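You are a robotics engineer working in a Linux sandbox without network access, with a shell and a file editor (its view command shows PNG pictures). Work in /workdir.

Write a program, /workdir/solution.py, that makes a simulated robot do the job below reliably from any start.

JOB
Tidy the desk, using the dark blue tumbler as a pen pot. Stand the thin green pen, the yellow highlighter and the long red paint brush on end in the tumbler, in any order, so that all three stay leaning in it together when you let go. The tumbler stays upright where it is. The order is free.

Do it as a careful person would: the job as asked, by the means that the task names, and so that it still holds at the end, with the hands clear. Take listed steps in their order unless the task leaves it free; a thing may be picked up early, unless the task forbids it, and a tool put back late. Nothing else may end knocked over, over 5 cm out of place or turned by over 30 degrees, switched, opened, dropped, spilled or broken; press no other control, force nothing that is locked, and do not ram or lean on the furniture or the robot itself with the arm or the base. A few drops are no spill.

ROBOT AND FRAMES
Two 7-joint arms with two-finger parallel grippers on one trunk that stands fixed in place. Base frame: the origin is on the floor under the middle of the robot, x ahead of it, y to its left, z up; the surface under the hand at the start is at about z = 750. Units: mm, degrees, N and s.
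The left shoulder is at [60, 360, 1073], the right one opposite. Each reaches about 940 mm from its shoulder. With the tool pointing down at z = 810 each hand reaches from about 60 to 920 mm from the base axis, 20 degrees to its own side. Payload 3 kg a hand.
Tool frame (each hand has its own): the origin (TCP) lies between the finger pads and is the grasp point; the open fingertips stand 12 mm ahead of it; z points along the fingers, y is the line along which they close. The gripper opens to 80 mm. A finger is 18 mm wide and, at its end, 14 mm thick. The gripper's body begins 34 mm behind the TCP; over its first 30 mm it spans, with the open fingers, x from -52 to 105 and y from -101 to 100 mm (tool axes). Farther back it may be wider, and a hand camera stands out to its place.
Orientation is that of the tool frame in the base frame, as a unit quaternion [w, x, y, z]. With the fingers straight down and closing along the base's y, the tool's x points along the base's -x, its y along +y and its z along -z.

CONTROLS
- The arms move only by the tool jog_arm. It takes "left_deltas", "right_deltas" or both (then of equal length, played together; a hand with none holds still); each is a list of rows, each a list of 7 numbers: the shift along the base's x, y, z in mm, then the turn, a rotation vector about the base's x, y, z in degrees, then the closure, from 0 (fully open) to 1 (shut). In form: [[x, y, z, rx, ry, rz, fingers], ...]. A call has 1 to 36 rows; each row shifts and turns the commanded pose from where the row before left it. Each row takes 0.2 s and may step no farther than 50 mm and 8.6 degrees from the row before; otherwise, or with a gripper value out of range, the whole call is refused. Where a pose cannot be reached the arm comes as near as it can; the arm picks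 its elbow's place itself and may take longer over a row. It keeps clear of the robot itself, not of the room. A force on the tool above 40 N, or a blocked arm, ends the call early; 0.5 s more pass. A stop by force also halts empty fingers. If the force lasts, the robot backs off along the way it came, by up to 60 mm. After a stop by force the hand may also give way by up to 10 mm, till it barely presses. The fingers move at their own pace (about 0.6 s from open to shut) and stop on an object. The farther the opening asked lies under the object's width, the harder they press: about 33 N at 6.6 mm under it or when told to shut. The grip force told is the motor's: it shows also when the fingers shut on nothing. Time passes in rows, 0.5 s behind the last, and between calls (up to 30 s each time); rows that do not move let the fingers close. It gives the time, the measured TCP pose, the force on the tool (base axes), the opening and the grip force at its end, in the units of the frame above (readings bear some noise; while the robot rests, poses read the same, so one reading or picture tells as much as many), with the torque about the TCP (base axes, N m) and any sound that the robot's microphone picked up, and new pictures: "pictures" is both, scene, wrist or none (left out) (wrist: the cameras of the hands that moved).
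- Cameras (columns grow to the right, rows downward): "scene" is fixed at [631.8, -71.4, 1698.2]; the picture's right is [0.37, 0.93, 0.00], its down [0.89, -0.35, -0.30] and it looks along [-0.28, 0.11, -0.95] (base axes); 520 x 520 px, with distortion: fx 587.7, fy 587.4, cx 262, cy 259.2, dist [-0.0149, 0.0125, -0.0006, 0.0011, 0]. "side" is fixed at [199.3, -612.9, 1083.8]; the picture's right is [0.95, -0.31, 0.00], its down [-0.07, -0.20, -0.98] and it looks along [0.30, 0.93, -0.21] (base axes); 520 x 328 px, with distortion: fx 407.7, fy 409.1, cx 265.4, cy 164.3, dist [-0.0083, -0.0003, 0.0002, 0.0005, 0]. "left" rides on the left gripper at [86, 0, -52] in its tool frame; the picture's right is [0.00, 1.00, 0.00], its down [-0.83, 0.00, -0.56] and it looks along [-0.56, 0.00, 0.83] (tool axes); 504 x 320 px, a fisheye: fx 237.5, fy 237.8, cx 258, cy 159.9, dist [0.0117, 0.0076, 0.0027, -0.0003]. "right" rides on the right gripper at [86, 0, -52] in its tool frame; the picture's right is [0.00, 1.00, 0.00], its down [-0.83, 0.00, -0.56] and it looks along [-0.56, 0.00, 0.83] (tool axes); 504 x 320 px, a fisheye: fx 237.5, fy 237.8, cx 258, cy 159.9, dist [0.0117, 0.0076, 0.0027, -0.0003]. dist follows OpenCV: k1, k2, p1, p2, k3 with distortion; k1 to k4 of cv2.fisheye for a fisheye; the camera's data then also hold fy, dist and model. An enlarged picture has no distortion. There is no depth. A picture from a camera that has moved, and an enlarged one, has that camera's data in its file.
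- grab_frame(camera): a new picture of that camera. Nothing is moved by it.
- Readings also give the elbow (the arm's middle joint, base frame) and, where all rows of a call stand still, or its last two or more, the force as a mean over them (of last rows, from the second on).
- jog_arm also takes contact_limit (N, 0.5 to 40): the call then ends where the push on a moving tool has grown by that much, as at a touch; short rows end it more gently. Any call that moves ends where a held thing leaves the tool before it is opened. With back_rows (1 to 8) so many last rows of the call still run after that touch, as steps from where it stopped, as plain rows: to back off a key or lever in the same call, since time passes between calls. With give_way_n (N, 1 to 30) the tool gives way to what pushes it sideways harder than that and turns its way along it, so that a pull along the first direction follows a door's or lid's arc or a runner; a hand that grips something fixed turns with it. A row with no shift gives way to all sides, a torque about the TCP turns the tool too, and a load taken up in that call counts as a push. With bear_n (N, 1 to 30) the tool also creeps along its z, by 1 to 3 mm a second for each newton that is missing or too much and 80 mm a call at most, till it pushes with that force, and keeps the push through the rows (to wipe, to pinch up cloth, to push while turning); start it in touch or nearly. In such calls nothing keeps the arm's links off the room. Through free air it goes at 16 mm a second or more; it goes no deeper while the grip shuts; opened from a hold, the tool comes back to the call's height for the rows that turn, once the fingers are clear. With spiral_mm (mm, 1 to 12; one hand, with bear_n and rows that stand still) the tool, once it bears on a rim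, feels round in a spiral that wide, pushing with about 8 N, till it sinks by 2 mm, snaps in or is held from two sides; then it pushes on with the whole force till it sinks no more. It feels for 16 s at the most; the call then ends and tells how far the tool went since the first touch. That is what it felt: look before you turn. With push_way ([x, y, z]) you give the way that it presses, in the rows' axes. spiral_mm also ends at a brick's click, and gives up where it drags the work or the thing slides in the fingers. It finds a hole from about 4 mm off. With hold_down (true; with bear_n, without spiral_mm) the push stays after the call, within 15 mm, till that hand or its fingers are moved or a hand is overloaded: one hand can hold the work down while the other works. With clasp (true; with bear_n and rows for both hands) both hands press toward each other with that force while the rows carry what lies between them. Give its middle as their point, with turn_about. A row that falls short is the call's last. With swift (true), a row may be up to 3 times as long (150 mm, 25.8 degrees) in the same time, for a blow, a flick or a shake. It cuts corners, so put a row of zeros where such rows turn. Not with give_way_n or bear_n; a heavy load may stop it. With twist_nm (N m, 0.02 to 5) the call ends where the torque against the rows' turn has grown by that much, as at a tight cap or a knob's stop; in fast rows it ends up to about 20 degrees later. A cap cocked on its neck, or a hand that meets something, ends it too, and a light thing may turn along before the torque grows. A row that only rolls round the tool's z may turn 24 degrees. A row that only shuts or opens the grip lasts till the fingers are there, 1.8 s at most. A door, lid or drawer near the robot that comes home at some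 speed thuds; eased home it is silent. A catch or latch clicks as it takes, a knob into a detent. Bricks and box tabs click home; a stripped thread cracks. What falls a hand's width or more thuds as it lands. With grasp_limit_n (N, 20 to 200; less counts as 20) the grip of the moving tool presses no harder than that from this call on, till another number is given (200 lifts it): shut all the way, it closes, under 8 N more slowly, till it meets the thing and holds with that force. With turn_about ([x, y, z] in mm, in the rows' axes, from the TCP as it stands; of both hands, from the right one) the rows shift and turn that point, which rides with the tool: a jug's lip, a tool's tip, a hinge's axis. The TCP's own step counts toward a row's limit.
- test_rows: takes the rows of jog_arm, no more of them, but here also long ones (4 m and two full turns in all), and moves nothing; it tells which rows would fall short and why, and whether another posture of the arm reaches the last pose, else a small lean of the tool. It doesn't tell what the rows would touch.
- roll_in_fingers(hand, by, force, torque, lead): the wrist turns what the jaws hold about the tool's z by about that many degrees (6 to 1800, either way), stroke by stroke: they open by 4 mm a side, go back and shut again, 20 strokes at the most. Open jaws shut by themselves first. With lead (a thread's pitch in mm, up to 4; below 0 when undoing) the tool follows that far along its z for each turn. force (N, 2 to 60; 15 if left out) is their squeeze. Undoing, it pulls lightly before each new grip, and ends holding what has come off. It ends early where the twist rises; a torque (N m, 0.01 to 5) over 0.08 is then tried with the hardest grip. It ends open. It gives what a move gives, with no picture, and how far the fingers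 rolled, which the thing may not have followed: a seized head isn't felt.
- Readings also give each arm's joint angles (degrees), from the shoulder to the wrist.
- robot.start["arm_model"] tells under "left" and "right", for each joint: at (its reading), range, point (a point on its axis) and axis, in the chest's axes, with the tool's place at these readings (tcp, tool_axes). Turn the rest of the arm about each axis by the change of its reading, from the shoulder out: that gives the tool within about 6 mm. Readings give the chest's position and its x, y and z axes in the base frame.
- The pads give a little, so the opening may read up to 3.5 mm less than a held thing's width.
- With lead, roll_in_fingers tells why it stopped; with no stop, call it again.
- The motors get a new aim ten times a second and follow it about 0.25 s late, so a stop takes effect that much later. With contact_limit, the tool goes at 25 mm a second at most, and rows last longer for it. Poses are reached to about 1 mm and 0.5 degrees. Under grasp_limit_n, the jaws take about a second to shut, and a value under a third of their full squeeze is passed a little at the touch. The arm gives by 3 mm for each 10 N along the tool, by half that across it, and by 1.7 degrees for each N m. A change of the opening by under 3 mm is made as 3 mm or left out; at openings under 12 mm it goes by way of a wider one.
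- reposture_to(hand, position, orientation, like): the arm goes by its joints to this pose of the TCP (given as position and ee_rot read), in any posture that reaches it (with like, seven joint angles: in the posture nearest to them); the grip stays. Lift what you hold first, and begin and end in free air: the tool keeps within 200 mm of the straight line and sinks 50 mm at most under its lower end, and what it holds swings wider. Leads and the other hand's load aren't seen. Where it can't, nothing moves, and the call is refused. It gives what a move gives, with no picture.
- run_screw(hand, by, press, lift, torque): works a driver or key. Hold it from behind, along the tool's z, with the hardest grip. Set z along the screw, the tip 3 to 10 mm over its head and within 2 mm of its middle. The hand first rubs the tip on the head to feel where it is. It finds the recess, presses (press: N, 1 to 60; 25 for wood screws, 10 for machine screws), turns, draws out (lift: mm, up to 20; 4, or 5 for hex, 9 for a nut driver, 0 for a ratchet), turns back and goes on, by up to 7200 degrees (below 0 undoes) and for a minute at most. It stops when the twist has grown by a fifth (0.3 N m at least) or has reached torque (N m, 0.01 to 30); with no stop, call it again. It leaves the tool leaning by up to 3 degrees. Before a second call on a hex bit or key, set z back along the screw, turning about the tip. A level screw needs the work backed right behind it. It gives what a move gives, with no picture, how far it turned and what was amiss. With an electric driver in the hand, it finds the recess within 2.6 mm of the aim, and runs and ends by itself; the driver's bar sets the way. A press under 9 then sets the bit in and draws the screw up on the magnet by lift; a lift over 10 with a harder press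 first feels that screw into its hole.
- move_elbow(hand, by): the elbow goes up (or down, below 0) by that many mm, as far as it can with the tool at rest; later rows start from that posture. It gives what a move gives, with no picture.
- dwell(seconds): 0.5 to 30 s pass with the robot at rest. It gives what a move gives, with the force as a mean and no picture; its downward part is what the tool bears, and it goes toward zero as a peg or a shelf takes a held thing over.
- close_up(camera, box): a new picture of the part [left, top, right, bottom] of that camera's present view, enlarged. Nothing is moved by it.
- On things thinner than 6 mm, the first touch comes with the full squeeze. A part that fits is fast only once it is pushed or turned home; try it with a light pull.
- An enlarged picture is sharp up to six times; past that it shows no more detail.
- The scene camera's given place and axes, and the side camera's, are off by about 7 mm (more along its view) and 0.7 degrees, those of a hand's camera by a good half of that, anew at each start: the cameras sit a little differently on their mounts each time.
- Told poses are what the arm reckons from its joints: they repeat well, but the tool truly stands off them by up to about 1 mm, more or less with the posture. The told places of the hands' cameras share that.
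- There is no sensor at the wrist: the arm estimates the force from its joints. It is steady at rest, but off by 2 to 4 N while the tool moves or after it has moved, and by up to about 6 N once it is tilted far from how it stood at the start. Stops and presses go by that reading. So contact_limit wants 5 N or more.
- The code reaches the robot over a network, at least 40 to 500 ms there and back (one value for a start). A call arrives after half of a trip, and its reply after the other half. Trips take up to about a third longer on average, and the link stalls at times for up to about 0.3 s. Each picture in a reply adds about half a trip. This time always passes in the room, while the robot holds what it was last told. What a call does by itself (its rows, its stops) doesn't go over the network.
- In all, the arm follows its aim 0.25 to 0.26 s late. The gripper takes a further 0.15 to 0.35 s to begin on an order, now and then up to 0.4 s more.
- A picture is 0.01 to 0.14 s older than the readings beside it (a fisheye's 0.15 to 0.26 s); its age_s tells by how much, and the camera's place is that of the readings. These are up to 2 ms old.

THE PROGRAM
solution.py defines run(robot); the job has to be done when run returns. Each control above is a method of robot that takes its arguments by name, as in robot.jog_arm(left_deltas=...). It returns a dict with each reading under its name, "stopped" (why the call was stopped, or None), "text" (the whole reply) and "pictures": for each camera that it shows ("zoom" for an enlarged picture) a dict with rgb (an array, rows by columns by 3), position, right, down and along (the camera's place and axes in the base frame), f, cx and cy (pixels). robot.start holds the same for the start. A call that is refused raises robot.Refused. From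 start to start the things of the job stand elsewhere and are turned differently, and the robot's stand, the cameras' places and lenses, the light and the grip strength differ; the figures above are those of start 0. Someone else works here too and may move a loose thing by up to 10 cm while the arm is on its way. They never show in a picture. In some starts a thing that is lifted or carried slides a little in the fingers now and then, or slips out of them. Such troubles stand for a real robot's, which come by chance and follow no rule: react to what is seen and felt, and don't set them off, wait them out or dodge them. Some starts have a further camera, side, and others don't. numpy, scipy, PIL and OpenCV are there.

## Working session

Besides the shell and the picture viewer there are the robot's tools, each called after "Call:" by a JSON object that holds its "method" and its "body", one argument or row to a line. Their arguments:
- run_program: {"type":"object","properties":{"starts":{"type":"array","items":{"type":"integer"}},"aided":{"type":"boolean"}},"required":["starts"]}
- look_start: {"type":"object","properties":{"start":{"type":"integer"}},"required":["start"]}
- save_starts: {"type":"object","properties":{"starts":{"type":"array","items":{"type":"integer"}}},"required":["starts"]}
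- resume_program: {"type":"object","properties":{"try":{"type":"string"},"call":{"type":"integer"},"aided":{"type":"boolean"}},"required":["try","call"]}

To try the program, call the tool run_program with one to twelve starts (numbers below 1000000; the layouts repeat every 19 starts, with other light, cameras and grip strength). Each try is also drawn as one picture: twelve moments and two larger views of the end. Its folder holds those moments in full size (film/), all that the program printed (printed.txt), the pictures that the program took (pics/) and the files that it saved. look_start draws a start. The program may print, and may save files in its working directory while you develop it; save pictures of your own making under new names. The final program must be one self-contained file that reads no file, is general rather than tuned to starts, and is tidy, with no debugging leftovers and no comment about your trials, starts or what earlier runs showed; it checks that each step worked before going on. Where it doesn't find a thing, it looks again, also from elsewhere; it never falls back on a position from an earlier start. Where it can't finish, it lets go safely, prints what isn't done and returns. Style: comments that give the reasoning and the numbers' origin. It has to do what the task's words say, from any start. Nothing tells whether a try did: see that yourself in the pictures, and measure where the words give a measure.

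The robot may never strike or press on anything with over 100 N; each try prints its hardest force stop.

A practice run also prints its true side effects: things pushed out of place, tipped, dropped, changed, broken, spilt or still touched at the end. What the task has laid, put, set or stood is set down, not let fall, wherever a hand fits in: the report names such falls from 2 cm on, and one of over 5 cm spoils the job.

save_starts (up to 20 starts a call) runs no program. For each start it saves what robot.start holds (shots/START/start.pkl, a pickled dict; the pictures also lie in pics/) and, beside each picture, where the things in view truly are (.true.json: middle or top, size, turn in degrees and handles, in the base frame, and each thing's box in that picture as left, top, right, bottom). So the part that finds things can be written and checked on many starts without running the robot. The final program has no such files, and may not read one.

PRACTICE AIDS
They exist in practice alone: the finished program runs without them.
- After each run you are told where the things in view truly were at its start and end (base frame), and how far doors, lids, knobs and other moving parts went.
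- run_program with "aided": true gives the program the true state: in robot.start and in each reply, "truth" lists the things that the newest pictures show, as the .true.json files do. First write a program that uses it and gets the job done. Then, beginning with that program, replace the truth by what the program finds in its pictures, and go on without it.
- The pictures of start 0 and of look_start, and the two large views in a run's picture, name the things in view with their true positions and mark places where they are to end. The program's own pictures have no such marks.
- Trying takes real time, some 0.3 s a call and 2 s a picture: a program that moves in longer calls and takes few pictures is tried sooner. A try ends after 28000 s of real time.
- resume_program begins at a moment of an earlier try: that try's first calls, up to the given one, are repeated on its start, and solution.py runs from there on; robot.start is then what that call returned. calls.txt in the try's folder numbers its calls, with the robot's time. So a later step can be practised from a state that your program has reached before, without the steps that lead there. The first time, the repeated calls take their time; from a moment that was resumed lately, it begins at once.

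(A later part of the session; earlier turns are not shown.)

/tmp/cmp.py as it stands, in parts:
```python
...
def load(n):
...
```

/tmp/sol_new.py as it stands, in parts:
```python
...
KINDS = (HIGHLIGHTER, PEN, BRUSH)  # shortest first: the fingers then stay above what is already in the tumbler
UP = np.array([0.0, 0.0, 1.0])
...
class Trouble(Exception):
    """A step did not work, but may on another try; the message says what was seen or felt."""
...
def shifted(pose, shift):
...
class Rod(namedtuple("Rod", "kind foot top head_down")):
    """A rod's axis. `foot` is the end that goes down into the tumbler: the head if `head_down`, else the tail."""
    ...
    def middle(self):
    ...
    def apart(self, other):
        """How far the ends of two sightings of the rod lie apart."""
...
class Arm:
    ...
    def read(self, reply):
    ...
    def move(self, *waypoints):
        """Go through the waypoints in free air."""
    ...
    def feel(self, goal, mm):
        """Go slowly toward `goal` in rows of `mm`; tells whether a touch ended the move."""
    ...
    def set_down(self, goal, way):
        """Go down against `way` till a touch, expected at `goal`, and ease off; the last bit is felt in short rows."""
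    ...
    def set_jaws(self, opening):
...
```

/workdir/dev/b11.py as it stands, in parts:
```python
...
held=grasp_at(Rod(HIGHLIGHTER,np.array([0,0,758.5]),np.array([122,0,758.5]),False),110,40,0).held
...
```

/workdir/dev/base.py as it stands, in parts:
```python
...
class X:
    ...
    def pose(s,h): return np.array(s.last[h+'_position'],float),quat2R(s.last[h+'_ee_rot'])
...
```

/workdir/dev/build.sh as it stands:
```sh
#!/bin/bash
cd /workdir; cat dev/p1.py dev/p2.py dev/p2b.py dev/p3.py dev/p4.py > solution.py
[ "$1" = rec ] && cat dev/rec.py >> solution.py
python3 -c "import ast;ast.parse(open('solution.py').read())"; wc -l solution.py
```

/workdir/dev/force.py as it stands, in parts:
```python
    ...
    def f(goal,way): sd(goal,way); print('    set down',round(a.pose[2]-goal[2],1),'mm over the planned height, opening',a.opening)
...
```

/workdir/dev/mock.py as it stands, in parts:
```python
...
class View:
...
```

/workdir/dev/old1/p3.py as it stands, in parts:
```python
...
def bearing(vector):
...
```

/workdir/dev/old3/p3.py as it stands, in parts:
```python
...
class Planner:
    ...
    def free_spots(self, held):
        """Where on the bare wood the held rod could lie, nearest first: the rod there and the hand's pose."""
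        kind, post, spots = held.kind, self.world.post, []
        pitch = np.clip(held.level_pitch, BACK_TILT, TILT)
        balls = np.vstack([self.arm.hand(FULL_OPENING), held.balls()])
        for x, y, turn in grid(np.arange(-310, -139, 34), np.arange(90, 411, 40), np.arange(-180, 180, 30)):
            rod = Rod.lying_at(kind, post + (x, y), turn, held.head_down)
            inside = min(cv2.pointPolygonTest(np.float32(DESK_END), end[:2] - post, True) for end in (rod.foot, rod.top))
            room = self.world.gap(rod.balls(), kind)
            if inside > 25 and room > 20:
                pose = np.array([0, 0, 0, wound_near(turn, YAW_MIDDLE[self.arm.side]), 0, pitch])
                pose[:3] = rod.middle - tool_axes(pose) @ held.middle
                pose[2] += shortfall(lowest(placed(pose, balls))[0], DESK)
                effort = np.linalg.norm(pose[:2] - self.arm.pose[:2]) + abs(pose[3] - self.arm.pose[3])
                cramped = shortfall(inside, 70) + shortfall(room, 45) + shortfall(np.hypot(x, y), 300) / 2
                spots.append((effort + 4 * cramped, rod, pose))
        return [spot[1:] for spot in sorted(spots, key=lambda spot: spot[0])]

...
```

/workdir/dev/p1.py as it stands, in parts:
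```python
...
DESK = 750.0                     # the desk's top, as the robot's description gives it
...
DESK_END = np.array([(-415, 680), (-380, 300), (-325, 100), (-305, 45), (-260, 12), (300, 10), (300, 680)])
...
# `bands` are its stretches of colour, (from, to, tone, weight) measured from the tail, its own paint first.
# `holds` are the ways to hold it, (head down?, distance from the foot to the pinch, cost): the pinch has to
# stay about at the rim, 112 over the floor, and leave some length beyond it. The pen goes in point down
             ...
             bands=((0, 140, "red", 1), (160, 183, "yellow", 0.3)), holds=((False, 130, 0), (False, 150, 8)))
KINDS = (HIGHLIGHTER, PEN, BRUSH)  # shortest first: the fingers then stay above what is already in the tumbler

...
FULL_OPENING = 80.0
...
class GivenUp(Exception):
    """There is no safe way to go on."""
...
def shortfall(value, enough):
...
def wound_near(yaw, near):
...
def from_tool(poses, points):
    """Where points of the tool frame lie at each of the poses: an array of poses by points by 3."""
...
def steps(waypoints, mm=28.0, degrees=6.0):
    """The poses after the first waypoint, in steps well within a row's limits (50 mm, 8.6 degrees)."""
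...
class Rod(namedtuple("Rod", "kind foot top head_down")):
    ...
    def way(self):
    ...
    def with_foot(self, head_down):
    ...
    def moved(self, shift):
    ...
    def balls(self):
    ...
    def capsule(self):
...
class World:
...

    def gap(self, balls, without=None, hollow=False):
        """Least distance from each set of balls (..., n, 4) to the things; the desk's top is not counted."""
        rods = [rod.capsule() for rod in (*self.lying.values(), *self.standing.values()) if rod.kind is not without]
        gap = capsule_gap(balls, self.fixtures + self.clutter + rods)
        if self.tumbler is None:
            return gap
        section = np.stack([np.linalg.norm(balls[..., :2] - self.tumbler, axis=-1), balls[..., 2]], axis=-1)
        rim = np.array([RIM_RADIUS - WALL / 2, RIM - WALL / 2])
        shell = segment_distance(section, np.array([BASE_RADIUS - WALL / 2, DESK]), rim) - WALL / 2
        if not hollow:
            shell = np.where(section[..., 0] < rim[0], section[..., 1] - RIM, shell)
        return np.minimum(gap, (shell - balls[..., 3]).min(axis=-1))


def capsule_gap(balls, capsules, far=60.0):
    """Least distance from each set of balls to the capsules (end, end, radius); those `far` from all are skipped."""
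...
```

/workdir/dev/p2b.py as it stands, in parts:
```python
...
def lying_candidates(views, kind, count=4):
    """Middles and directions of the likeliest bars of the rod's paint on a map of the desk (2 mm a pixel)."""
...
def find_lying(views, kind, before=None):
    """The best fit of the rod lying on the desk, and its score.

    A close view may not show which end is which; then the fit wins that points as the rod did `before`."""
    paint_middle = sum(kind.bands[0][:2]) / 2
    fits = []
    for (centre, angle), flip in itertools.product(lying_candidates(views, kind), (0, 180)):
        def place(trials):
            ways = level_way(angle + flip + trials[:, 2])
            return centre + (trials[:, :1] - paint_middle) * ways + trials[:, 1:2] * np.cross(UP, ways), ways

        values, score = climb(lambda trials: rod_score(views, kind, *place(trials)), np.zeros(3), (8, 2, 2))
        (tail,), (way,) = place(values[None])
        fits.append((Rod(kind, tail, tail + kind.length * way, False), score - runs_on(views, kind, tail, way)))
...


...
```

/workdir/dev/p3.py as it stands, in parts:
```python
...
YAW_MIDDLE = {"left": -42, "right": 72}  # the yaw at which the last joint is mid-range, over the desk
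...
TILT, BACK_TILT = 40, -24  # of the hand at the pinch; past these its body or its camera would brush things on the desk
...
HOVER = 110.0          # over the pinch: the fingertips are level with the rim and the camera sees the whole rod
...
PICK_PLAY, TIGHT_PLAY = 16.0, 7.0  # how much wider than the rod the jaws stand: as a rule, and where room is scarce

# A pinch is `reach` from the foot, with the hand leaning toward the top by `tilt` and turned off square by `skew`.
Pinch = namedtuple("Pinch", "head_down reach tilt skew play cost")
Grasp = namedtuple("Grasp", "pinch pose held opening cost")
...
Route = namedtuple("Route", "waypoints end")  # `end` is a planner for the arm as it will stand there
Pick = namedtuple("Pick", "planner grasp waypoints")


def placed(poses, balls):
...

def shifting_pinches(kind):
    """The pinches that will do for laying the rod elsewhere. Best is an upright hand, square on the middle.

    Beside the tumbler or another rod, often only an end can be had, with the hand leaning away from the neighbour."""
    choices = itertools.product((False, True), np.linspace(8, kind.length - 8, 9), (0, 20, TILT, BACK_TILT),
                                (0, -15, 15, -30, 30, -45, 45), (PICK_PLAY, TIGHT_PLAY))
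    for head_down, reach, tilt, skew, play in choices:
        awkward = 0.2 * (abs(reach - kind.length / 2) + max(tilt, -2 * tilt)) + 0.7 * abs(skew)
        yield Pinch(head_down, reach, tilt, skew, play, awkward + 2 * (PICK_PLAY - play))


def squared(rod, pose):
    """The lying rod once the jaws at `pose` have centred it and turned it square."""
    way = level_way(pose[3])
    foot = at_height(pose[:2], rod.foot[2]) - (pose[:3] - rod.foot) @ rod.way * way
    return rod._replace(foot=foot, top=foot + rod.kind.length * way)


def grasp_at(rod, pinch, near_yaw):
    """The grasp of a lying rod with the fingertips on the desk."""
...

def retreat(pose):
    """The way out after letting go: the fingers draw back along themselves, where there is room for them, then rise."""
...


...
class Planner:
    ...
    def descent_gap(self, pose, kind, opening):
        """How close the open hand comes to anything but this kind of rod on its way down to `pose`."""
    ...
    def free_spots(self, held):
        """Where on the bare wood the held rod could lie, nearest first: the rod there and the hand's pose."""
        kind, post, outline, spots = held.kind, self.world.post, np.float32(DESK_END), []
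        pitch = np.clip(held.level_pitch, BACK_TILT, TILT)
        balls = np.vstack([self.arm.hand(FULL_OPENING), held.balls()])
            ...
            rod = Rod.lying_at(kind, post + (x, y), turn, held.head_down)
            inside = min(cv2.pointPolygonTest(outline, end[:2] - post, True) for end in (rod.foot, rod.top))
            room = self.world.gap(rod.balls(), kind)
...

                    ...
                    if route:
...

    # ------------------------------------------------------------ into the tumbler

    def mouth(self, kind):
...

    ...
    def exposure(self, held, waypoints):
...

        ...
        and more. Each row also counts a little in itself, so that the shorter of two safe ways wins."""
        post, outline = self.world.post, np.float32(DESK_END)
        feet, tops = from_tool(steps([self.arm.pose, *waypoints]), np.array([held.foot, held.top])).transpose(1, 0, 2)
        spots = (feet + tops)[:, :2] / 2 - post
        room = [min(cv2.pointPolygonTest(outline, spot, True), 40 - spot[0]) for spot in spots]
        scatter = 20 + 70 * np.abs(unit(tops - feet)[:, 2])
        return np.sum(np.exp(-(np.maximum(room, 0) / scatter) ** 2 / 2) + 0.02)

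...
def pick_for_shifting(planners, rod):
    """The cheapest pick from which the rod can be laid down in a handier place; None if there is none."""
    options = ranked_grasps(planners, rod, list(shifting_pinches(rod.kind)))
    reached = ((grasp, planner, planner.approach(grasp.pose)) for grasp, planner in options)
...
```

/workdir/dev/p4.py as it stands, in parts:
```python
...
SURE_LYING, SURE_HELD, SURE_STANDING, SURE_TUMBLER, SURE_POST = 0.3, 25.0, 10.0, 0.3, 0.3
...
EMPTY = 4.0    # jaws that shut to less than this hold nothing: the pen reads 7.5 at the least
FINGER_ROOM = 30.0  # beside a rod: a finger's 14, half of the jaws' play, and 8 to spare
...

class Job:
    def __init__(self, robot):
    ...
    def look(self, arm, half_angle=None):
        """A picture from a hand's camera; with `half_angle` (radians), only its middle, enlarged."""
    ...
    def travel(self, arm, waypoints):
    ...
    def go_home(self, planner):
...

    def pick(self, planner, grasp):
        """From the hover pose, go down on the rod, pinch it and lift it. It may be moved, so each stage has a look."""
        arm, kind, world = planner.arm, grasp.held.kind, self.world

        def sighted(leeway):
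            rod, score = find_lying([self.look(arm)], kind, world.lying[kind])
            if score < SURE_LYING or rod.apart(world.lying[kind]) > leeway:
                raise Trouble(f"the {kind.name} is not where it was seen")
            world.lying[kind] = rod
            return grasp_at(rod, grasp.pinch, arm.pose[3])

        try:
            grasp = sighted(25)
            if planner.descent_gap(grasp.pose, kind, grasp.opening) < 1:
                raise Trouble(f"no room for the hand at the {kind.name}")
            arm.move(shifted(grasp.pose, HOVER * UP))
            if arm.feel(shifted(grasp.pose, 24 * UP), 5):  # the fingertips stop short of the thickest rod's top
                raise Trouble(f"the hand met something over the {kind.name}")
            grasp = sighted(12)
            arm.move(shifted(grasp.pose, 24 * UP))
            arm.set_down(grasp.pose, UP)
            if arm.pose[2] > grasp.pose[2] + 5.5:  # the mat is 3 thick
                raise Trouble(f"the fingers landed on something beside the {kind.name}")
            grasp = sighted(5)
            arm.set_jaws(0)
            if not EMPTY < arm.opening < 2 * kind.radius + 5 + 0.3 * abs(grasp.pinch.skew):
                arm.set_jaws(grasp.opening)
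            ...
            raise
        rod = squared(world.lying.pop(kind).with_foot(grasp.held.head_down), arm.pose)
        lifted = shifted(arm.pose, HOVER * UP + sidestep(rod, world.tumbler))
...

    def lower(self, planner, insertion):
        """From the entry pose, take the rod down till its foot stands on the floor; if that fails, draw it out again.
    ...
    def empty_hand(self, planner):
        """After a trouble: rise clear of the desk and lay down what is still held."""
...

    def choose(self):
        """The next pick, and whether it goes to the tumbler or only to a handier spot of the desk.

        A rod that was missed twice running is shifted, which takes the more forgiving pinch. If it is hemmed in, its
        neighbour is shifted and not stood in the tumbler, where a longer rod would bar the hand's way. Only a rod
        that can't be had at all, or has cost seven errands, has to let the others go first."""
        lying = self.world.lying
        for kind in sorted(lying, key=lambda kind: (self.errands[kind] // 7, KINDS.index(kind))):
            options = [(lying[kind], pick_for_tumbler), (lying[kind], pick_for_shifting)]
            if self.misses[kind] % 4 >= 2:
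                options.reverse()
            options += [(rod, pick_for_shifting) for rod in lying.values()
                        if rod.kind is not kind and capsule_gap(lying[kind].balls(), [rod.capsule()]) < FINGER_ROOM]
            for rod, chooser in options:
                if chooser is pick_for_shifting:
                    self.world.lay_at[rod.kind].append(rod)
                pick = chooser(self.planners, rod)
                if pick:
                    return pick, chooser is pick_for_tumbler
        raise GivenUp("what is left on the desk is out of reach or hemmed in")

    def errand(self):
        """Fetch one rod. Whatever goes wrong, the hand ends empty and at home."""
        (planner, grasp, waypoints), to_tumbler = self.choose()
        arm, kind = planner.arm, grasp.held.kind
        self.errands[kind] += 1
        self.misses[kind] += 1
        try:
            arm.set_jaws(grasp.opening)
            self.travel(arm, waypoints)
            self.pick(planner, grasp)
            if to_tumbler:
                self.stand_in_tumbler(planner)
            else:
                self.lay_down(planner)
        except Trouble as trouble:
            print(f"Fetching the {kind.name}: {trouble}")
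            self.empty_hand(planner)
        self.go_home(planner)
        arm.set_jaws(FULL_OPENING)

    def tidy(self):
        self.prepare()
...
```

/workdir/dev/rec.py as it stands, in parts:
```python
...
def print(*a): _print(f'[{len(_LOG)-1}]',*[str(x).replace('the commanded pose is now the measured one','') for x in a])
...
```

View /workdir/m.png

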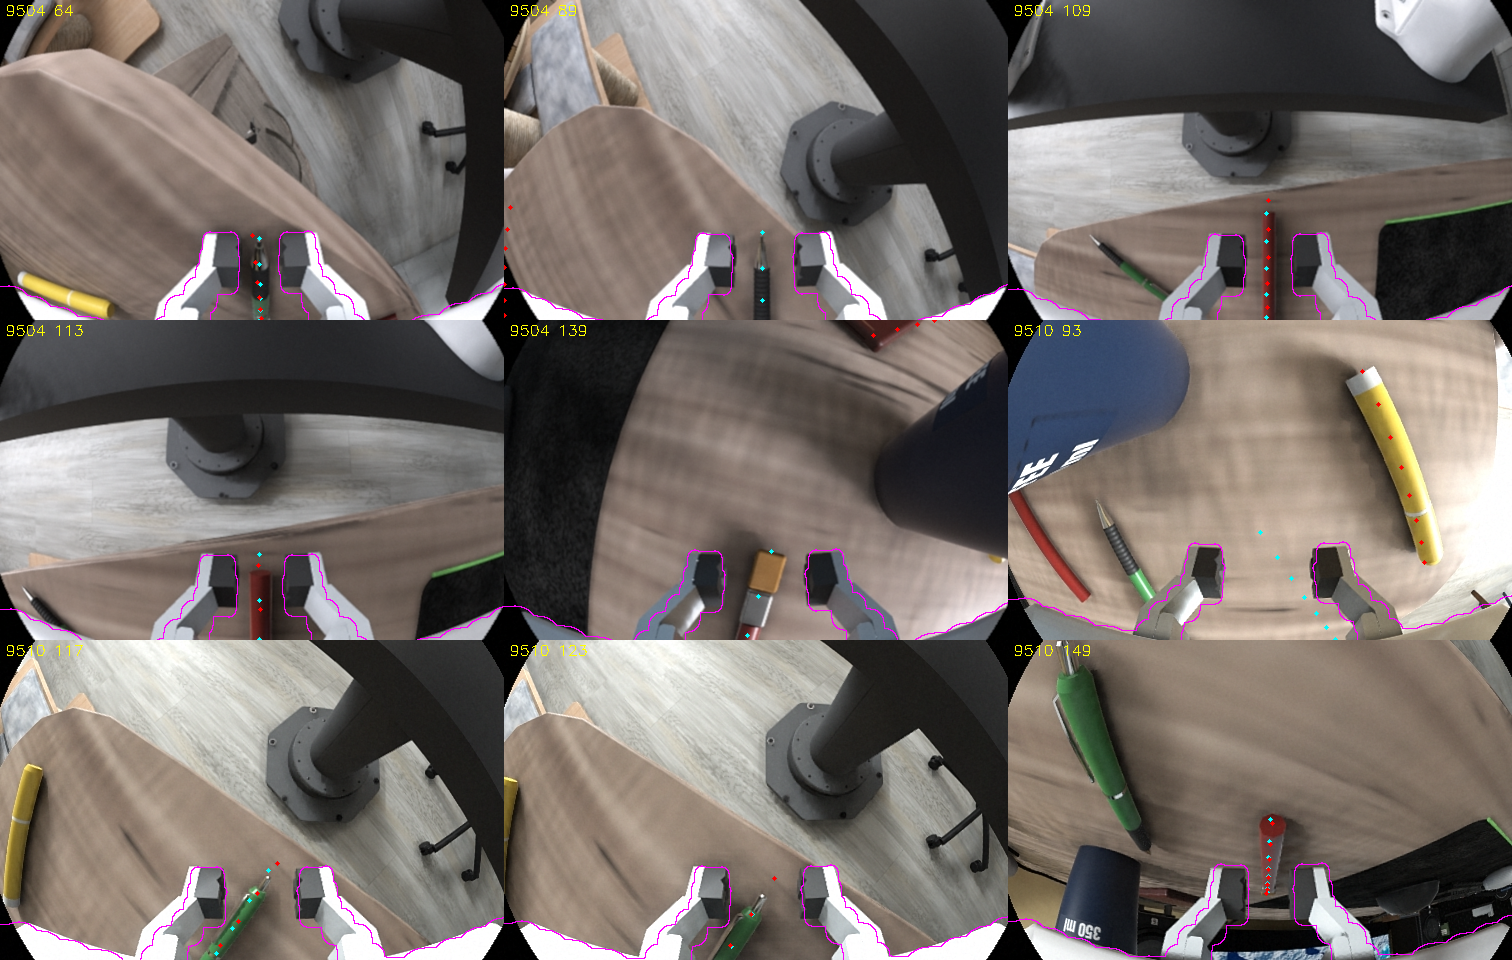

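```bash
cd /workdir; python3 - <<'EOF'
p=open('dev/p2b.py').read()
old='''    A close view may not show which end is which; then the fit wins that points as the rod did `before`."""
    paint_middle = sum(kind.bands[0][:2]) / 2
    fits = []
    for (centre, angle), flip in itertools.product(lying_candidates(views, kind), (0, 180)):
'''
new='''    A close view may show only a part of it, and not which end is which. So the place where it lay `before` is tried
    too, and of two equal fits the one wins that points as it did then."""
    paint_middle = sum(kind.bands[0][:2]) / 2
    candidates, fits = list(lying_candidates(views, kind)), []
    if before:
        candidates.append((before.foot + paint_middle * before.way, bearing(before.way)))
    for (centre, angle), flip in itertools.product(candidates, (0, 180)):
'''
assert old in p; open('dev/p2b.py','w').write(p.replace(old,new))

p=open('dev/p3.py').read()
a=p.index('def shifting_pinches'); b=p.index('def squared')
p=p[:a]+'''def shifting_pinches(kind):
    """The pinches that will do for laying the rod elsewhere. Best is an upright hand, square on the middle.

    Beside the tumbler or another rod, often only an end can be had, with the hand leaning away from the neighbour."""
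    choices = itertools.product((False, True), np.linspace(-1, 1, 9) * (kind.length / 2 - 8), (0, 20, TILT, BACK_TILT),
                                (0, -15, 15, -30, 30, -45, 45), (PICK_PLAY, TIGHT_PLAY))
    for head_down, off_middle, tilt, skew, play in choices:
        if tilt >= 0 or off_middle <= 0:  # else the camera would come down on the rod
            pinch = Pinch(head_down, kind.length / 2 + off_middle, tilt, skew, play, 0)
            awkward = 0.2 * (abs(off_middle) + max(tilt, -2 * tilt)) + 0.7 * abs(skew) + 2 * (PICK_PLAY - play)
            yield pinch._replace(cost=awkward + (0 if stays_in_view(kind, pinch) else 15))


def stays_in_view(kind, pinch):
    """From close by, the camera sees the rod only from the fingers to its foot, and not well at a grazing angle."""
    return pinch.reach >= kind.length / 2 and pinch.tilt >= 0


'''+p[b:]
open('dev/p3.py','w').write(p)

p=open('dev/p4.py').read()
old=p[p.index('    def pick(self, planner, grasp):'):p.index('            arm.set_jaws(0)\n')]
new='''    def pick(self, planner, grasp):
        """From the hover pose, go down on the rod, pinch it and lift it. It may be moved, so each stage has a look."""
        arm, kind, world = planner.arm, grasp.held.kind, self.world
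        in_view = stays_in_view(kind, grasp.pinch)  # if not, touch and the jaws' opening are the only later checks

        def sighted(leeway):
            rod, score = find_lying([self.look(arm)], kind, world.lying[kind])
            if score < SURE_LYING or rod.apart(world.lying[kind]) > leeway:
                raise Trouble(f"the {kind.name} is not where it was seen")
            world.lying[kind] = rod
            return grasp_at(rod, grasp.pinch, arm.pose[3])

        try:
            grasp = sighted(25)
            if planner.descent_gap(grasp.pose, kind, grasp.opening) < 1:
                raise Trouble(f"no room for the hand at the {kind.name}")
            arm.move(shifted(grasp.pose, HOVER * UP))
            if arm.feel(shifted(grasp.pose, 24 * UP), 5):  # the fingertips stop short of the thickest rod's top
                raise Trouble(f"the hand met something over the {kind.name}")
            grasp = sighted(12) if in_view else grasp
            arm.move(shifted(grasp.pose, 24 * UP))
            arm.set_down(grasp.pose, UP)
            if arm.pose[2] > grasp.pose[2] + 5.5:  # the mat is 3 thick
                raise Trouble(f"the fingers landed on something beside the {kind.name}")
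            grasp = sighted(5) if in_view else grasp
'''
p=p.replace(old,new); open('dev/p4.py','w').write(p)
EOF
awk 'length>120{print FILENAME": "FNR}' dev/p[1-4]*.py
cat > dev/d13.py <<'EOF'
# replay the logged find_lying calls with the present finder
import sys,pickle,glob
for _f in ('p1','p2','p2b','p3','p4'): exec(open(f'/workdir/dev/{_f}.py').read())
np.set_printoptions(precision=1,suppress=True,linewidth=200)
K={k.name:k for k in KINDS}; n_all=0
for d in sys.argv[1:]:
    L=pickle.load(open(d+'/log.pkl','rb')); F=pickle.load(open(d+'/finds.pkl','rb'))
    mounts=[f[3] for f in F if f[0]=='calibrate'][0]
    def view(a):
        (cam,pic),=L[a[1]][2]['pictures'].items(); pic=dict(pic,rgb=cv2.imdecode(pic['rgb'],1)); v=View(cam,pic,mounts[cam])
        v.hidden=np.unpackbits(a[2])[:v.hidden.size].reshape(v.hidden.shape); return v
    for n,call,a,r in F:
        if n=='find_lying' and a[2]:
            before=Rod(K[a[2][1]],*a[2][2:]); old=Rod(K[r[0][1]],*r[0][2:]); new,sc=find_lying([view(x) for x in a[0]],before.kind,before); n_all+=1
            if new.apart(old)>1.5 and max(sc,r[1])>0.25:
                print(d[-9:],call,before.kind.name,len(a[0]),'old %.2f apart %.1f | new %.2f apart %.1f'%(r[1],old.apart(before),sc,new.apart(before)),new.middle-before.middle,flush=True)
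print(n_all,'finds')
EOF
export OMP_NUM_THREADS=1; ls runs/*/finds.pkl | wc -l; ls runs/*/finds.pkl | tr '\n' ' '
(python3 dev/d13.py runs/029_* runs/028_* > /tmp/a.txt 2>&1 &); timeout 500 python3 dev/d13.py $(dirname $(ls runs/01[5-9]*/finds.pkl | tail -12)); cat /tmp/a.txt
```

```text
40
runs/007_start1/finds.pkl runs/008_start0/finds.pkl runs/008_start12/finds.pkl runs/008_start13/finds.pkl runs/008_start16/finds.pkl runs/008_start18/finds.pkl runs/008_start2/finds.pkl runs/008_start4/finds.pkl runs/008_start6/finds.pkl runs/010_start0/finds.pkl runs/010_start12/finds.pkl runs/010_start13/finds.pkl runs/010_start16/finds.pkl runs/010_start17/finds.pkl runs/010_start4/finds.pkl runs/011_start14/finds.pkl runs/011_start15/finds.pkl runs/011_start21/finds.pkl runs/011_start25/finds.pkl runs/011_start35/finds.pkl runs/011_start36/finds.pkl runs/013_start1900/finds.pkl runs/013_start1901/finds.pkl runs/013_start1903/finds.pkl runs/013_start1904/finds.pkl runs/013_start1905/finds.pkl runs/013_start1907/finds.pkl runs/013_start1908/finds.pkl runs/013_start1909/finds.pkl runs/015_start1910/finds.pkl runs/015_start1911/finds.pkl runs/015_start1912/finds.pkl runs/015_start1913/finds.pkl runs/015_start1917/finds.pkl runs/015_start1918/finds.pkl runs/015_start1922/finds.pkl runs/027_start7610/finds.pkl runs/028_start7610/finds.pkl runs/029_start9504/finds.pkl runs/029_start9510/finds.pkl start1911 134 paint brush 2 old 0.76 apart 3.0 | new 0.76 apart 0.2 [-0.2  0.   0. ]
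start1913 190 paint brush 2 old 0.60 apart 2.3 | new 0.60 apart 2.9 [-2.   1.3  0. ]
start1917 263 paint brush 1 old 0.84 apart 1.0 | new 0.84 apart 1.1 [ 1.  -0.1  0. ]
142 finds
start9504 64 pen 1 old 0.29 apart 3.3 | new 0.29 apart 2.5 [ 0.3 -0.2  0. ]
start9504 109 paint brush 1 old 0.59 apart 11.1 | new 0.60 apart 8.2 [-8.   0.2  0. ]
start9510 117 pen 1 old 0.48 apart 7.6 | new 0.49 apart 2.1 [ 0.1 -0.3  0. ]
59 finds
```

```bash
cd /workdir; dev/build.sh rec; cat dev/force.py >> solution.py
```

```text
1626 solution.py
```

Call:
{"method": "run_program", "body": {
  "starts": [9504,9510]
}}

```text
start 9504: the program ran to its end; ended at 309 s after 172 calls; force stops 0; side effects: none; picture: runs/030_start9504/film.png
truly, at the start (base frame, mm): pen middle [352.0, -6.0, 755.0], turned -121.0 degrees; travel tumbler middle [523.0, 51.0, 808.0], turned 140.0 degrees; highlighter middle [537.0, -72.0, 758.0], turned 145.0 degrees; paint brush middle [372.0, 130.0, 756.0], turned 0.0 degrees; lower boom arm middle [650.0, -206.0, 1029.0], turned to -0.0 degrees (shut -25.0, open 20.0); upper boom arm middle [648.0, 82.0, 1251.0], turned to -0.0 degrees (shut -20.0, open 45.0); microphone middle [650.0, 497.0, 1174.0], turned to -0.0 degrees (shut -35.0, open 35.0); boom swivel middle [650.0, -215.0, 806.0], turned to -0.0 degrees (shut -20.0, open 75.0); knotted sock middle [649.0, -211.0, 780.0]; mouse wheel middle [495.0, 416.0, 784.0], turned to 0.0 degrees (shut 0.0, open 360.0); studio speaker middle [888.0, 45.0, 930.0], turned -115.0 degrees; knotted sock middle [563.0, -227.0, 696.0]
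truly, at the end (base frame, mm): pen middle [373.0, -46.0, 755.0], turned -62.0 degrees; travel tumbler middle [523.0, 51.0, 808.0], turned 140.0 degrees; highlighter middle [537.0, -72.0, 758.0], turned 145.0 degrees; paint brush middle [405.0, 195.0, 756.0], turned 29.0 degrees; lower boom arm middle [650.0, -206.0, 1029.0], turned to -0.0 degrees (shut -25.0, open 20.0); microphone middle [650.0, 497.0, 1174.0], turned to -0.0 degrees (shut -35.0, open 35.0); mouse wheel middle [495.0, 416.0, 784.0], turned to -0.0 degrees (shut 0.0, open 360.0); computer mouse middle [465.0, 412.0, 773.0], turned -82.0 degrees; black keyboard mute key middle [450.0, 572.0, 774.0], slid to -0.0 (shut 0.0, open 4.0); black keyboard number pad enter key middle [469.0, 572.0, 774.0], slid to -0.0 (shut 0.0, open 4.0); boom swivel middle [650.0, -215.0, 806.0], turned to -0.0 degrees (shut -20.0, open 75.0); black keyboard calc key middle [488.0, 573.0, 774.0], slid to -0.0 (shut 0.0, open 4.0); black keyboard number pad dot key middle [450.0, 591.0, 774.0], slid to -0.0 (shut 0.0, open 4.0); black keyboard plus key middle [507.0, 573.0, 774.0], slid to -0.0 (shut 0.0, open 4.0); black keyboard number pad three key middle [469.0, 591.0, 774.0], slid to -0.0 (shut 0.0, open 4.0); black keyboard number pad minus key middle [526.0, 574.0, 774.0], slid to -0.0 (shut 0.0, open 4.0)
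truly, parts that move: lower boom arm turns from -25 (shut) to 20 (open) degrees: -0 at the start, -0 to -0 on the way, -0 at the end; upper boom arm turns from -20 (shut) to 45 (open) degrees: -0 at the start, -0 to -0 on the way, -0 at the end; microphone turns from -35 (shut) to 35 (open) degrees: -0 at the start, -0 to -0 on the way, -0 at the end; boom swivel turns from -20 (shut) to 75 (open) degrees: -0 at the start, -0 to -0 on the way, -0 at the end; mouse wheel turns from 0 (shut) to 360 (open) degrees: 0 at the start, 0 to 0 on the way, -0 at the end; black keyboard mute key slides from 0 (shut) to 4 (open) mm: -0 at the start, -0 to -0 on the way, -0 at the end; black keyboard number pad enter key slides from 0 (shut) to 4 (open) mm: -0 at the start, -0 to -0 on the way, -0 at the end; black keyboard calc key slides from 0 (shut) to 4 (open) mm: -0 at the start, -0 to -0 on the way, -0 at the end
[48]   > force pen [True, 8, 0, 0, 7] left [319.0, -61.0, 762.0, 59.0, 0.0, 0.0]
[61]     shut to 6.1
[62] Fetching the pen: stopped in row 4 (left hand): the held thing left the tool; 
[76]     now [('hig', [534.0, -72.0], 145), ('pen', [339.0, -22.0], -124), ('pai', [371.0, 129.0], 0)]
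[78]   > force pen [True, 8, 40, 0, 16] left [305.0, -74.0, 765.0, 56.0, 0.0, 40.0]
[89]     shut to 4.4
[95]     set down 0.9 mm over the planned height, opening 3.2
[109]     now [('hig', [535.0, -73.0], 145), ('pen', [373.0, -46.0], -60), ('pai', [371.0, 129.0], 0)]
[109] skip paint brush [True, 8, 0, 0, 7] no way
[111]   > force paint brush [False, 8, 40, 0, 7] left [287.0, 129.0, 765.0, 0.0, 0.0, 40.0]
[122]     shut to 11.1
[126] Fetching the paint brush: stopped in row 12 (left hand): the held thing left the tool; 
[139]     now [('hig', [535.0, -73.0], 145), ('pen', [373.0, -46.0], -61), ('pai', [407.0, 193.0], 30)]
[139] skip highlighter [True, 8, 40, 0, 7] no way
[141]   > force paint brush [True, 8, 40, 15, 16] left [480.0, 235.0, 765.0, -135.0, 0.0, 40.0]
[152]     shut to 14.8
[158]     set down 0.7 mm over the planned height, opening 14.8
[172]     now [('hig', [534.0, -72.0], 145), ('pen', [373.0, -46.0], -60), ('pai', [404.0, 192.0], 29)]
[172] Not done; not seen standing in the tumbler: highlighter, pen, paint brush
cpu 48.0

start 9510: the program ran to its end; ended at 285 s after 174 calls; force stops 0; side effects: none; picture: runs/030_start9510/film.png
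truly, at the start (base frame, mm): pen middle [426.0, 40.0, 755.0], turned 15.0 degrees; travel tumbler middle [559.0, 23.0, 808.0], turned -73.0 degrees; highlighter middle [421.0, -67.0, 758.0], turned -152.0 degrees; paint brush middle [472.0, 170.0, 756.0], turned 8.0 degrees; lower boom arm middle [700.0, -206.0, 1029.0], turned to -0.0 degrees (shut -25.0, open 20.0); upper boom arm middle [698.0, 82.0, 1251.0], turned to -0.0 degrees (shut -20.0, open 45.0); microphone middle [700.0, 497.0, 1174.0], turned to -0.0 degrees (shut -35.0, open 35.0); boom swivel middle [700.0, -215.0, 806.0], turned to -0.0 degrees (shut -20.0, open 75.0); knotted sock middle [699.0, -211.0, 780.0]; mouse wheel middle [545.0, 416.0, 784.0], turned to 0.0 degrees (shut 0.0, open 360.0); computer mouse middle [515.0, 412.0, 773.0], turned -82.0 degrees; knotted sock middle [613.0, -227.0, 696.0]
truly, at the end (base frame, mm): pen middle [424.0, 58.0, 755.0], turned 32.0 degrees; travel tumbler middle [559.0, 23.0, 808.0], turned -73.0 degrees; highlighter middle [422.0, -41.0, 758.0], turned 177.0 degrees; paint brush middle [488.0, 188.0, 756.0], turned 30.0 degrees; lower boom arm middle [700.0, -206.0, 1029.0], turned to -0.0 degrees (shut -25.0, open 20.0); microphone middle [700.0, 497.0, 1174.0], turned to -0.0 degrees (shut -35.0, open 35.0); mouse wheel middle [545.0, 416.0, 784.0], turned to -0.0 degrees (shut 0.0, open 360.0); computer mouse middle [515.0, 412.0, 773.0], turned -82.0 degrees; black keyboard mute key middle [500.0, 572.0, 774.0], slid to -0.0 (shut 0.0, open 4.0); black keyboard number pad enter key middle [519.0, 572.0, 774.0], slid to -0.0 (shut 0.0, open 4.0); black keyboard number pad dot key middle [499.0, 591.0, 774.0], slid to -0.0 (shut 0.0, open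 4.0); black keyboard calc key middle [538.0, 573.0, 774.0], slid to -0.0 (shut 0.0, open 4.0); black keyboard number pad three key middle [518.0, 591.0, 774.0], slid to -0.0 (shut 0.0, open 4.0); black keyboard plus key middle [557.0, 573.0, 774.0], slid to -0.0 (shut 0.0, open 4.0); black keyboard number pad zero key middle [499.0, 610.0, 774.0], slid to -0.0 (shut 0.0, open 4.0); black keyboard number pad six key middle [537.0, 592.0, 774.0], slid to -0.0 (shut 0.0, open 4.0)
truly, parts that move: lower boom arm turns from -25 (shut) to 20 (open) degrees: -0 at the start, -0 to -0 on the way, -0 at the end; upper boom arm turns from -20 (shut) to 45 (open) degrees: -0 at the start, -0 to -0 on the way, -0 at the end; microphone turns from -35 (shut) to 35 (open) degrees: -0 at the start, -0 to -0 on the way, -0 at the end; boom swivel turns from -20 (shut) to 75 (open) degrees: -0 at the start, -0 to -0 on the way, -0 at the end; mouse wheel turns from 0 (shut) to 360 (open) degrees: 0 at the start, 0 to 0 on the way, -0 at the end; black keyboard mute key slides from 0 (shut) to 4 (open) mm: -0 at the start, -0 to -0 on the way, -0 at the end; black keyboard number pad enter key slides from 0 (shut) to 4 (open) mm: -0 at the start, -0 to -0 on the way, -0 at the end; black keyboard number pad dot key slides from 0 (shut) to 4 (open) mm: -0 at the start, -0 to -0 on the way, -0 at the end
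[46] skip pen [False, 134, 40, 0, 7] no way
[48]   > force paint brush [False, 175, 40, 0, 16] left [554.0, 180.0, 765.0, 8.0, 0.0, 40.0]
[63]     shut to 15.1
[69]     set down -1.0 mm over the planned height, opening 15.1
[83]     now [('hig', [420.0, -69.0], -152), ('pen', [424.0, 39.0], 16), ('pai', [489.0, 148.0], 30)]
[85]   > force highlighter [False, 8, 20, -30, 7] right [467.0, -45.0, 764.0, 178.0, 0.0, 20.0]
[96]     shut to 15.1
[97] Fetching the highlighter: stopped in row 4 (right hand): the held thing left the tool; 
[110]     now [('hig', [422.0, -43.0], 176), ('pen', [426.0, 38.0], 15), ('pai', [490.0, 148.0], 29)]
[112]   > force pen [False, 8, 40, 30, 7] left [365.0, 22.0, 765.0, 45.0, 0.0, 40.0]
[123]     shut to 2.9
[125] Fetching the pen: the jaws did not shut on the pen
[138]     now [('hig', [420.0, -44.0], 176), ('pen', [422.0, 57.0], 32), ('pai', [490.0, 149.0], 30)]
[140]   > force paint brush [False, 8, -24, 0, 7] left [417.0, 108.0, 765.0, 30.0, 0.0, -24.0]
[153]     shut to 11.2
[159]     set down 0.7 mm over the planned height, opening 11.2
[174]     now [('hig', [420.0, -44.0], 176), ('pen', [422.0, 56.0], 32), ('pai', [487.0, 185.0], 30)]
[174] skip pen [True, 8, -24, -15, 16] no way
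[174] Not done; not seen standing in the tumbler: highlighter, pen, paint brush
cpu 42.4
```

```bash
cd /workdir; python3 - <<'EOF'
p=open('dev/p1.py').read()
old=p[p.index("# `holds` are the ways"):p.index("KINDS = (")]
new='''# `solid` is the stretch, also from the tail, that the pads can hold: not the tips, nor the pen's thin point or button.
# `holds` are the ways to hold it, (head down?, distance from the foot to the pinch, cost): the pinch has to
# stay about at the rim, 112 over the floor, and leave some length beyond it. The pen goes in point down
# and the brush bristles up.
Kind = namedtuple("Kind", "name length radius bands solid holds")
HIGHLIGHTER = Kind("highlighter", 122, 8.5, bands=((7, 122, "yellow", 1), (0, 7, "white", 0.3)),
                   solid=(12, 110), holds=((True, 110, 0), (False, 110, 0)))
PEN = Kind("pen", 142, 5.0, bands=((10, 92, "green", 1), (92, 125, "dark", 0.3)),
           solid=(20, 120), holds=((True, 122, 0), (True, 114, 10)))
BRUSH = Kind("paint brush", 183, 6.0, bands=((0, 140, "red", 1), (160, 183, "yellow", 0.3)),
             solid=(15, 168), holds=((False, 130, 0), (False, 150, 8)))
'''
p=p.replace(old,new)
old='''    def gap(self, balls, without=None, hollow=False):'''
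new='''    def inside_desk(self, point):
        """How far a point lies from the edges of the desk's end; below 0 if it is beyond them."""
        return cv2.pointPolygonTest(np.float32(DESK_END), point[:2] - self.post, True)

'''+old
p=p.replace(old,new); open('dev/p1.py','w').write(p)

p=open('dev/p3.py').read()
a=p.index('def shifting_pinches'); b=p.index('def stays_in_view')
p=p[:a]+'''def shifting_pinches(kind):
    """The pinches that will do for laying the rod elsewhere. Best is an upright hand, square on the middle.

    Beside the tumbler or another rod, often only an end can be had, with the hand leaning away from the neighbour."""
    middle, pinches = kind.length / 2, []
    for head_down, place, tilt, skew, play in itertools.product(
            (False, True), np.linspace(*kind.solid, 7), (0, 20, TILT, BACK_TILT), (0, -15, 15, -30, 30, -45, 45),
            (PICK_PLAY, TIGHT_PLAY)):
        pinch = Pinch(head_down, kind.length - place if head_down else place, tilt, skew, play, 0)
        cost = 0.2 * (abs(place - middle) + max(tilt, -2 * tilt)) + 0.7 * abs(skew) + 2 * (PICK_PLAY - play)
        if tilt >= 0 or pinch.reach <= middle + 1:  # else the camera would come down on the rod
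            pinches.append(pinch._replace(cost=cost if stays_in_view(kind, pinch) else cost + 15))
    return pinches


'''+p[b:]
p=p.replace("return pinch.reach >= kind.length / 2 and pinch.tilt >= 0","return pinch.reach >= kind.length / 2 - 1 and pinch.tilt >= 0")
p=p.replace("list(shifting_pinches(rod.kind))","shifting_pinches(rod.kind)")
p=p.replace('''
# A pinch is `reach`''','''RUN_UP, PUSH = 20.0, 50.0  # of a push: from the rod's end back to the TCP, and the rod's way, which frees its far end

# A pinch is `reach`''')
p=p.replace('''Pick = namedtuple("Pick", "planner grasp waypoints")
''','''Pick = namedtuple("Pick", "planner grasp waypoints")
Push = namedtuple("Push", "planner rod pose waypoints")  # the shut fingers start at `pose`, behind the rod's foot
''')
p=p.replace('''        kind, post, outline, spots = held.kind, self.world.post, np.float32(DESK_END), []
''','''        kind, post, spots = held.kind, self.world.post, []
''')
p=p.replace('''inside = min(cv2.pointPolygonTest(outline, end[:2] - post, True) for end in (rod.foot, rod.top))''','''inside = min(self.world.inside_desk(end) for end in (rod.foot, rod.top))''')
old=p[p.index("        post, outline = self.world.post, np.float32(DESK_END)\n"):p.index("        scatter = 20 + 70")]
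new='''        feet, tops = from_tool(steps([self.arm.pose, *waypoints]), np.array([held.foot, held.top])).transpose(1, 0, 2)
        room = [min(self.world.inside_desk(spot), self.world.post[0] + 40 - spot[0]) for spot in (feet + tops) / 2]
'''
p=p.replace(old,new)
old='''    # ------------------------------------------------------------ into the tumbler
'''
new='''    def pushes(self, rod):
        """The poses from which the shut fingers can push a lying rod on by its foot, each after its cost.

        Their tip is 28 by 18. It may stand aside to miss a neighbour, as long as it still covers the rod's axis."""
        kind, world, pushed = rod.kind, self.world, rod.moved(PUSH * rod.way)
        inside, room = min(world.inside_desk(end) for end in (pushed.foot, pushed.top)), world.gap(pushed.balls(), kind)
        if inside < 10 or room < -2 or any(pushed.apart(former) < 20 for former in world.lay_at[kind]):
            return
        for turn, half_width in ((0, 14), (180, 14), (90, 9), (-90, 9)):
            for aside in np.linspace(3 - half_width, half_width - 3, 7):
                spot = rod.foot - RUN_UP * rod.way + aside * np.cross(UP, rod.way)
                yaw = wound_near(bearing(rod.way) + turn, YAW_MIDDLE[self.arm.side])
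                start = np.r_[spot[:2], DESK + 12, yaw, 0, 0]
                gap = min(self.descent_gap(pose, kind, 0) for pose in np.linspace(start, push_end(start, rod), 8))
                if gap > 1:
                    off_centre = shortfall(half_width - abs(aside), kind.radius + 4)
                    yield 2 * shortfall(gap, 6) + off_centre + 0.2 * shortfall(inside, 60), start

'''+old
p=p.replace(old,new)
p=p.replace('''def retreat(pose):''','''def push_end(pose, rod):
    return shifted(pose, (RUN_UP - 10 + PUSH) * rod.way)  # the tip's face is about 10 ahead of the TCP


def retreat(pose):''')
p+='''

def push_for(planners, rods):
    """The cheapest push that slides one of the rods along itself, out of a tight spot; None if there is none."""
    rods = [rod.with_foot(head_down) for rod in rods for head_down in (False, True)]
    options = [(*option, planner, rod) for planner in planners for rod in rods for option in planner.pushes(rod)]
    for _, pose, planner, rod in sorted(options, key=lambda option: option[0]):
        route = planner.route(shifted(pose, HOVER * UP), then=[pose, push_end(pose, rod)])
        if route:
            return Push(planner, rod, pose, route.waypoints)
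    return None
'''
open('dev/p3.py','w').write(p)

p=open('dev/p4.py').read()
old=p[p.index('    def pick(self, planner, grasp):'):p.index('            arm.set_jaws(0)\n')]
new='''    def sighted(self, arm, kind, leeway):
        """The lying rod as this hand's camera shows it now, which has to be within `leeway` of where it was seen."""
        rod, score = find_lying([self.look(arm)], kind, self.world.lying[kind])
        if score < SURE_LYING or rod.apart(self.world.lying[kind]) > leeway:
            raise Trouble(f"the {kind.name} is not where it was seen")
        self.world.lying[kind] = rod
        return rod

    def pick(self, planner, grasp, waypoints):
        """Go to the rod and down on it, pinch it and lift it. It may be moved meanwhile, so each stage has a look."""
        arm, kind, world = planner.arm, grasp.held.kind, self.world

        def aimed_anew(leeway):
            return grasp_at(self.sighted(arm, kind, leeway), grasp.pinch, arm.pose[3])

        arm.set_jaws(grasp.opening)
        self.travel(arm, waypoints)
        grasp = aimed_anew(25)
        if planner.descent_gap(grasp.pose, kind, grasp.opening) < 1:
            raise Trouble(f"no room for the hand at the {kind.name}")
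        arm.move(shifted(grasp.pose, HOVER * UP))
        if arm.feel(shifted(grasp.pose, 24 * UP), 5):  # the fingertips stop short of the thickest rod's top
            raise Trouble(f"the hand met something over the {kind.name}")
        if stays_in_view(kind, grasp.pinch):  # else touch and the jaws' opening are the only checks from here on
            grasp = aimed_anew(12)
            arm.move(shifted(grasp.pose, 24 * UP))
        touch_desk(arm, grasp.pose, kind)
        if stays_in_view(kind, grasp.pinch):
            grasp = aimed_anew(5)
'''
p=p.replace(old,new)
old=p[p.index('            arm.set_jaws(0)\n'):p.index('        rod = squared(world.lying.pop')]
new='''        arm.set_jaws(0)
        if not EMPTY < arm.opening < 2 * kind.radius + 5 + 0.3 * abs(grasp.pinch.skew):
            arm.set_jaws(grasp.opening)
            raise Trouble(f"the jaws did not shut on the {kind.name}")
'''
p=p.replace(old,new)
old='''    def lower(self, planner, insertion):'''
new='''    def push(self, planner, rod, pose, waypoints):
        """Slide a lying rod along itself with the shut fingers. The next stocktaking shows what has come of it."""
        arm = planner.arm
        arm.set_jaws(0)
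        self.travel(arm, waypoints)
        pose = shifted(pose, self.sighted(arm, rod.kind, 12).with_foot(rod.head_down).foot - rod.foot)
        arm.move(shifted(pose, HOVER * UP))
        touch_desk(arm, pose, rod.kind)
        if arm.feel(push_end(arm.pose, rod), 5):
            raise Trouble(f"the push on the {rod.kind.name} met resistance")
        arm.move(shifted(arm.pose, -5 * rod.way), shifted(arm.pose, HOVER * UP))

'''+old
p=p.replace(old,new)
old='''class Job:'''
new='''def touch_desk(arm, pose, kind):
    """Feel down to `pose`, at which the fingertips stand on the desk beside this kind of rod."""
    arm.set_down(pose, UP)
    if arm.pose[2] > pose[2] + 5.5:  # the mat is 3 thick
        raise Trouble(f"the fingers landed on something beside the {kind.name}")


class Job:'''
p=p.replace(old,new)
a=p.index('    def choose(self):'); b=p.index('    def tidy(self):')
p=p[:a]+'''    def choose(self):
        """The next errand: the kind of rod that it moves, the planner of its arm, and its steps as functions.

        A rod that was missed twice running is shifted, which takes the more forgiving pinch. If it is hemmed in, its
        neighbour is shifted or one of them is pushed clear; stood in the tumbler first, a longer rod would bar the
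        hand's way. Only a rod that can't be had at all, or has cost seven errands, has to let the others go first."""
        world = self.world
        for kind in sorted(world.lying, key=lambda kind: (self.errands[kind] // 7, KINDS.index(kind))):
            rod = world.lying[kind]
            neighbours = [other for other in world.lying.values()
                          if other is not rod and capsule_gap(rod.balls(), [other.capsule()]) < FINGER_ROOM]
            options = [(rod, pick_for_tumbler, self.stand_in_tumbler), (rod, pick_for_shifting, self.lay_down)]
            if self.misses[kind] % 4 >= 2:
                options.reverse()
            for taken, chooser, finish in options + [(n, pick_for_shifting, self.lay_down) for n in neighbours]:
                if chooser is pick_for_shifting:
                    world.lay_at[taken.kind].append(taken)
                pick = chooser(self.planners, taken)
                if pick:
                    return taken.kind, pick.planner, [lambda: self.pick(*pick), lambda: finish(pick.planner)]
            push = push_for(self.planners, [rod, *neighbours])
            if push:
                return push.rod.kind, push.planner, [lambda: self.push(*push)]
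        raise GivenUp("what is left on the desk is out of reach or hemmed in")

    def errand(self):
        """Move one rod. Whatever goes wrong, the hand ends empty and at home."""
        kind, planner, actions = self.choose()
        self.errands[kind] += 1
        self.misses[kind] += 1
        try:
            for action in actions:
                action()
        except Trouble as trouble:
            print(f"Fetching the {kind.name}: {trouble}")
            self.empty_hand(planner)
        self.go_home(planner)
        planner.arm.set_jaws(FULL_OPENING)

'''+p[b:]
open('dev/p4.py','w').write(p)
EOF
awk 'length>120{print FILENAME": "FNR}' dev/p[1-4]*.py; sed -n '/def sighted/,/def lower/p' dev/p4.py; sed -n '/def empty_hand/,/def let_go/p' dev/p4.py
```

```text
    def sighted(self, arm, kind, leeway):
        """The lying rod as this hand's camera shows it now, which has to be within `leeway` of where it was seen."""
        rod, score = find_lying([self.look(arm)], kind, self.world.lying[kind])
        if score < SURE_LYING or rod.apart(self.world.lying[kind]) > leeway:
            raise Trouble(f"the {kind.name} is not where it was seen")
        self.world.lying[kind] = rod
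        return rod

    def pick(self, planner, grasp, waypoints):
        """Go to the rod and down on it, pinch it and lift it. It may be moved meanwhile, so each stage has a look."""
        arm, kind, world = planner.arm, grasp.held.kind, self.world

        def aimed_anew(leeway):
            return grasp_at(self.sighted(arm, kind, leeway), grasp.pinch, arm.pose[3])

        arm.set_jaws(grasp.opening)
        self.travel(arm, waypoints)
        grasp = aimed_anew(25)
        if planner.descent_gap(grasp.pose, kind, grasp.opening) < 1:
            raise Trouble(f"no room for the hand at the {kind.name}")
        arm.move(shifted(grasp.pose, HOVER * UP))
        if arm.feel(shifted(grasp.pose, 24 * UP), 5):  # the fingertips stop short of the thickest rod's top
            raise Trouble(f"the hand met something over the {kind.name}")
        if stays_in_view(kind, grasp.pinch):  # else touch and the jaws' opening are the only checks from here on
            grasp = aimed_anew(12)
            arm.move(shifted(grasp.pose, 24 * UP))
        touch_desk(arm, grasp.pose, kind)
        if stays_in_view(kind, grasp.pinch):
            grasp = aimed_anew(5)
        arm.set_jaws(0)
        if not EMPTY < arm.opening < 2 * kind.radius + 5 + 0.3 * abs(grasp.pinch.skew):
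            arm.set_jaws(grasp.opening)
            raise Trouble(f"the jaws did not shut on the {kind.name}")
        rod = squared(world.lying.pop(kind).with_foot(grasp.held.head_down), arm.pose)
        lifted = shifted(arm.pose, HOVER * UP + sidestep(rod, world.tumbler))
        self.held, self.put_back, self.misses[kind] = rod.in_tool(arm.pose), (lifted, len(self.trail)), 0
        arm.move(lifted)

    def push(self, planner, rod, pose, waypoints):
        """Slide a lying rod along itself with the shut fingers. The next stocktaking shows what has come of it."""
        arm = planner.arm
        arm.set_jaws(0)
        self.travel(arm, waypoints)
        pose = shifted(pose, self.sighted(arm, rod.kind, 12).with_foot(rod.head_down).foot - rod.foot)
        arm.move(shifted(pose, HOVER * UP))
        touch_desk(arm, pose, rod.kind)
        if arm.feel(push_end(arm.pose, rod), 5):
            raise Trouble(f"the push on the {rod.kind.name} met resistance")
        arm.move(shifted(arm.pose, -5 * rod.way), shifted(arm.pose, HOVER * UP))

    def lower(self, planner, insertion):
    def empty_hand(self, planner):
        """After a trouble: rise clear of the desk and lay down what is still held."""
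        arm = planner.arm
        for _ in range(3):
            try:
                arm.move(shifted(arm.pose, shortfall(arm.pose[2], DESK + HOVER) * UP))
                if self.held and arm.opening > EMPTY:
                    self.lay_down(planner)
                self.held = None
                return
            except Trouble as trouble:
                print(f"On emptying the hand: {trouble}")
        raise GivenUp(f"the {arm.side} hand could not be emptied")

    def let_go(self):
```

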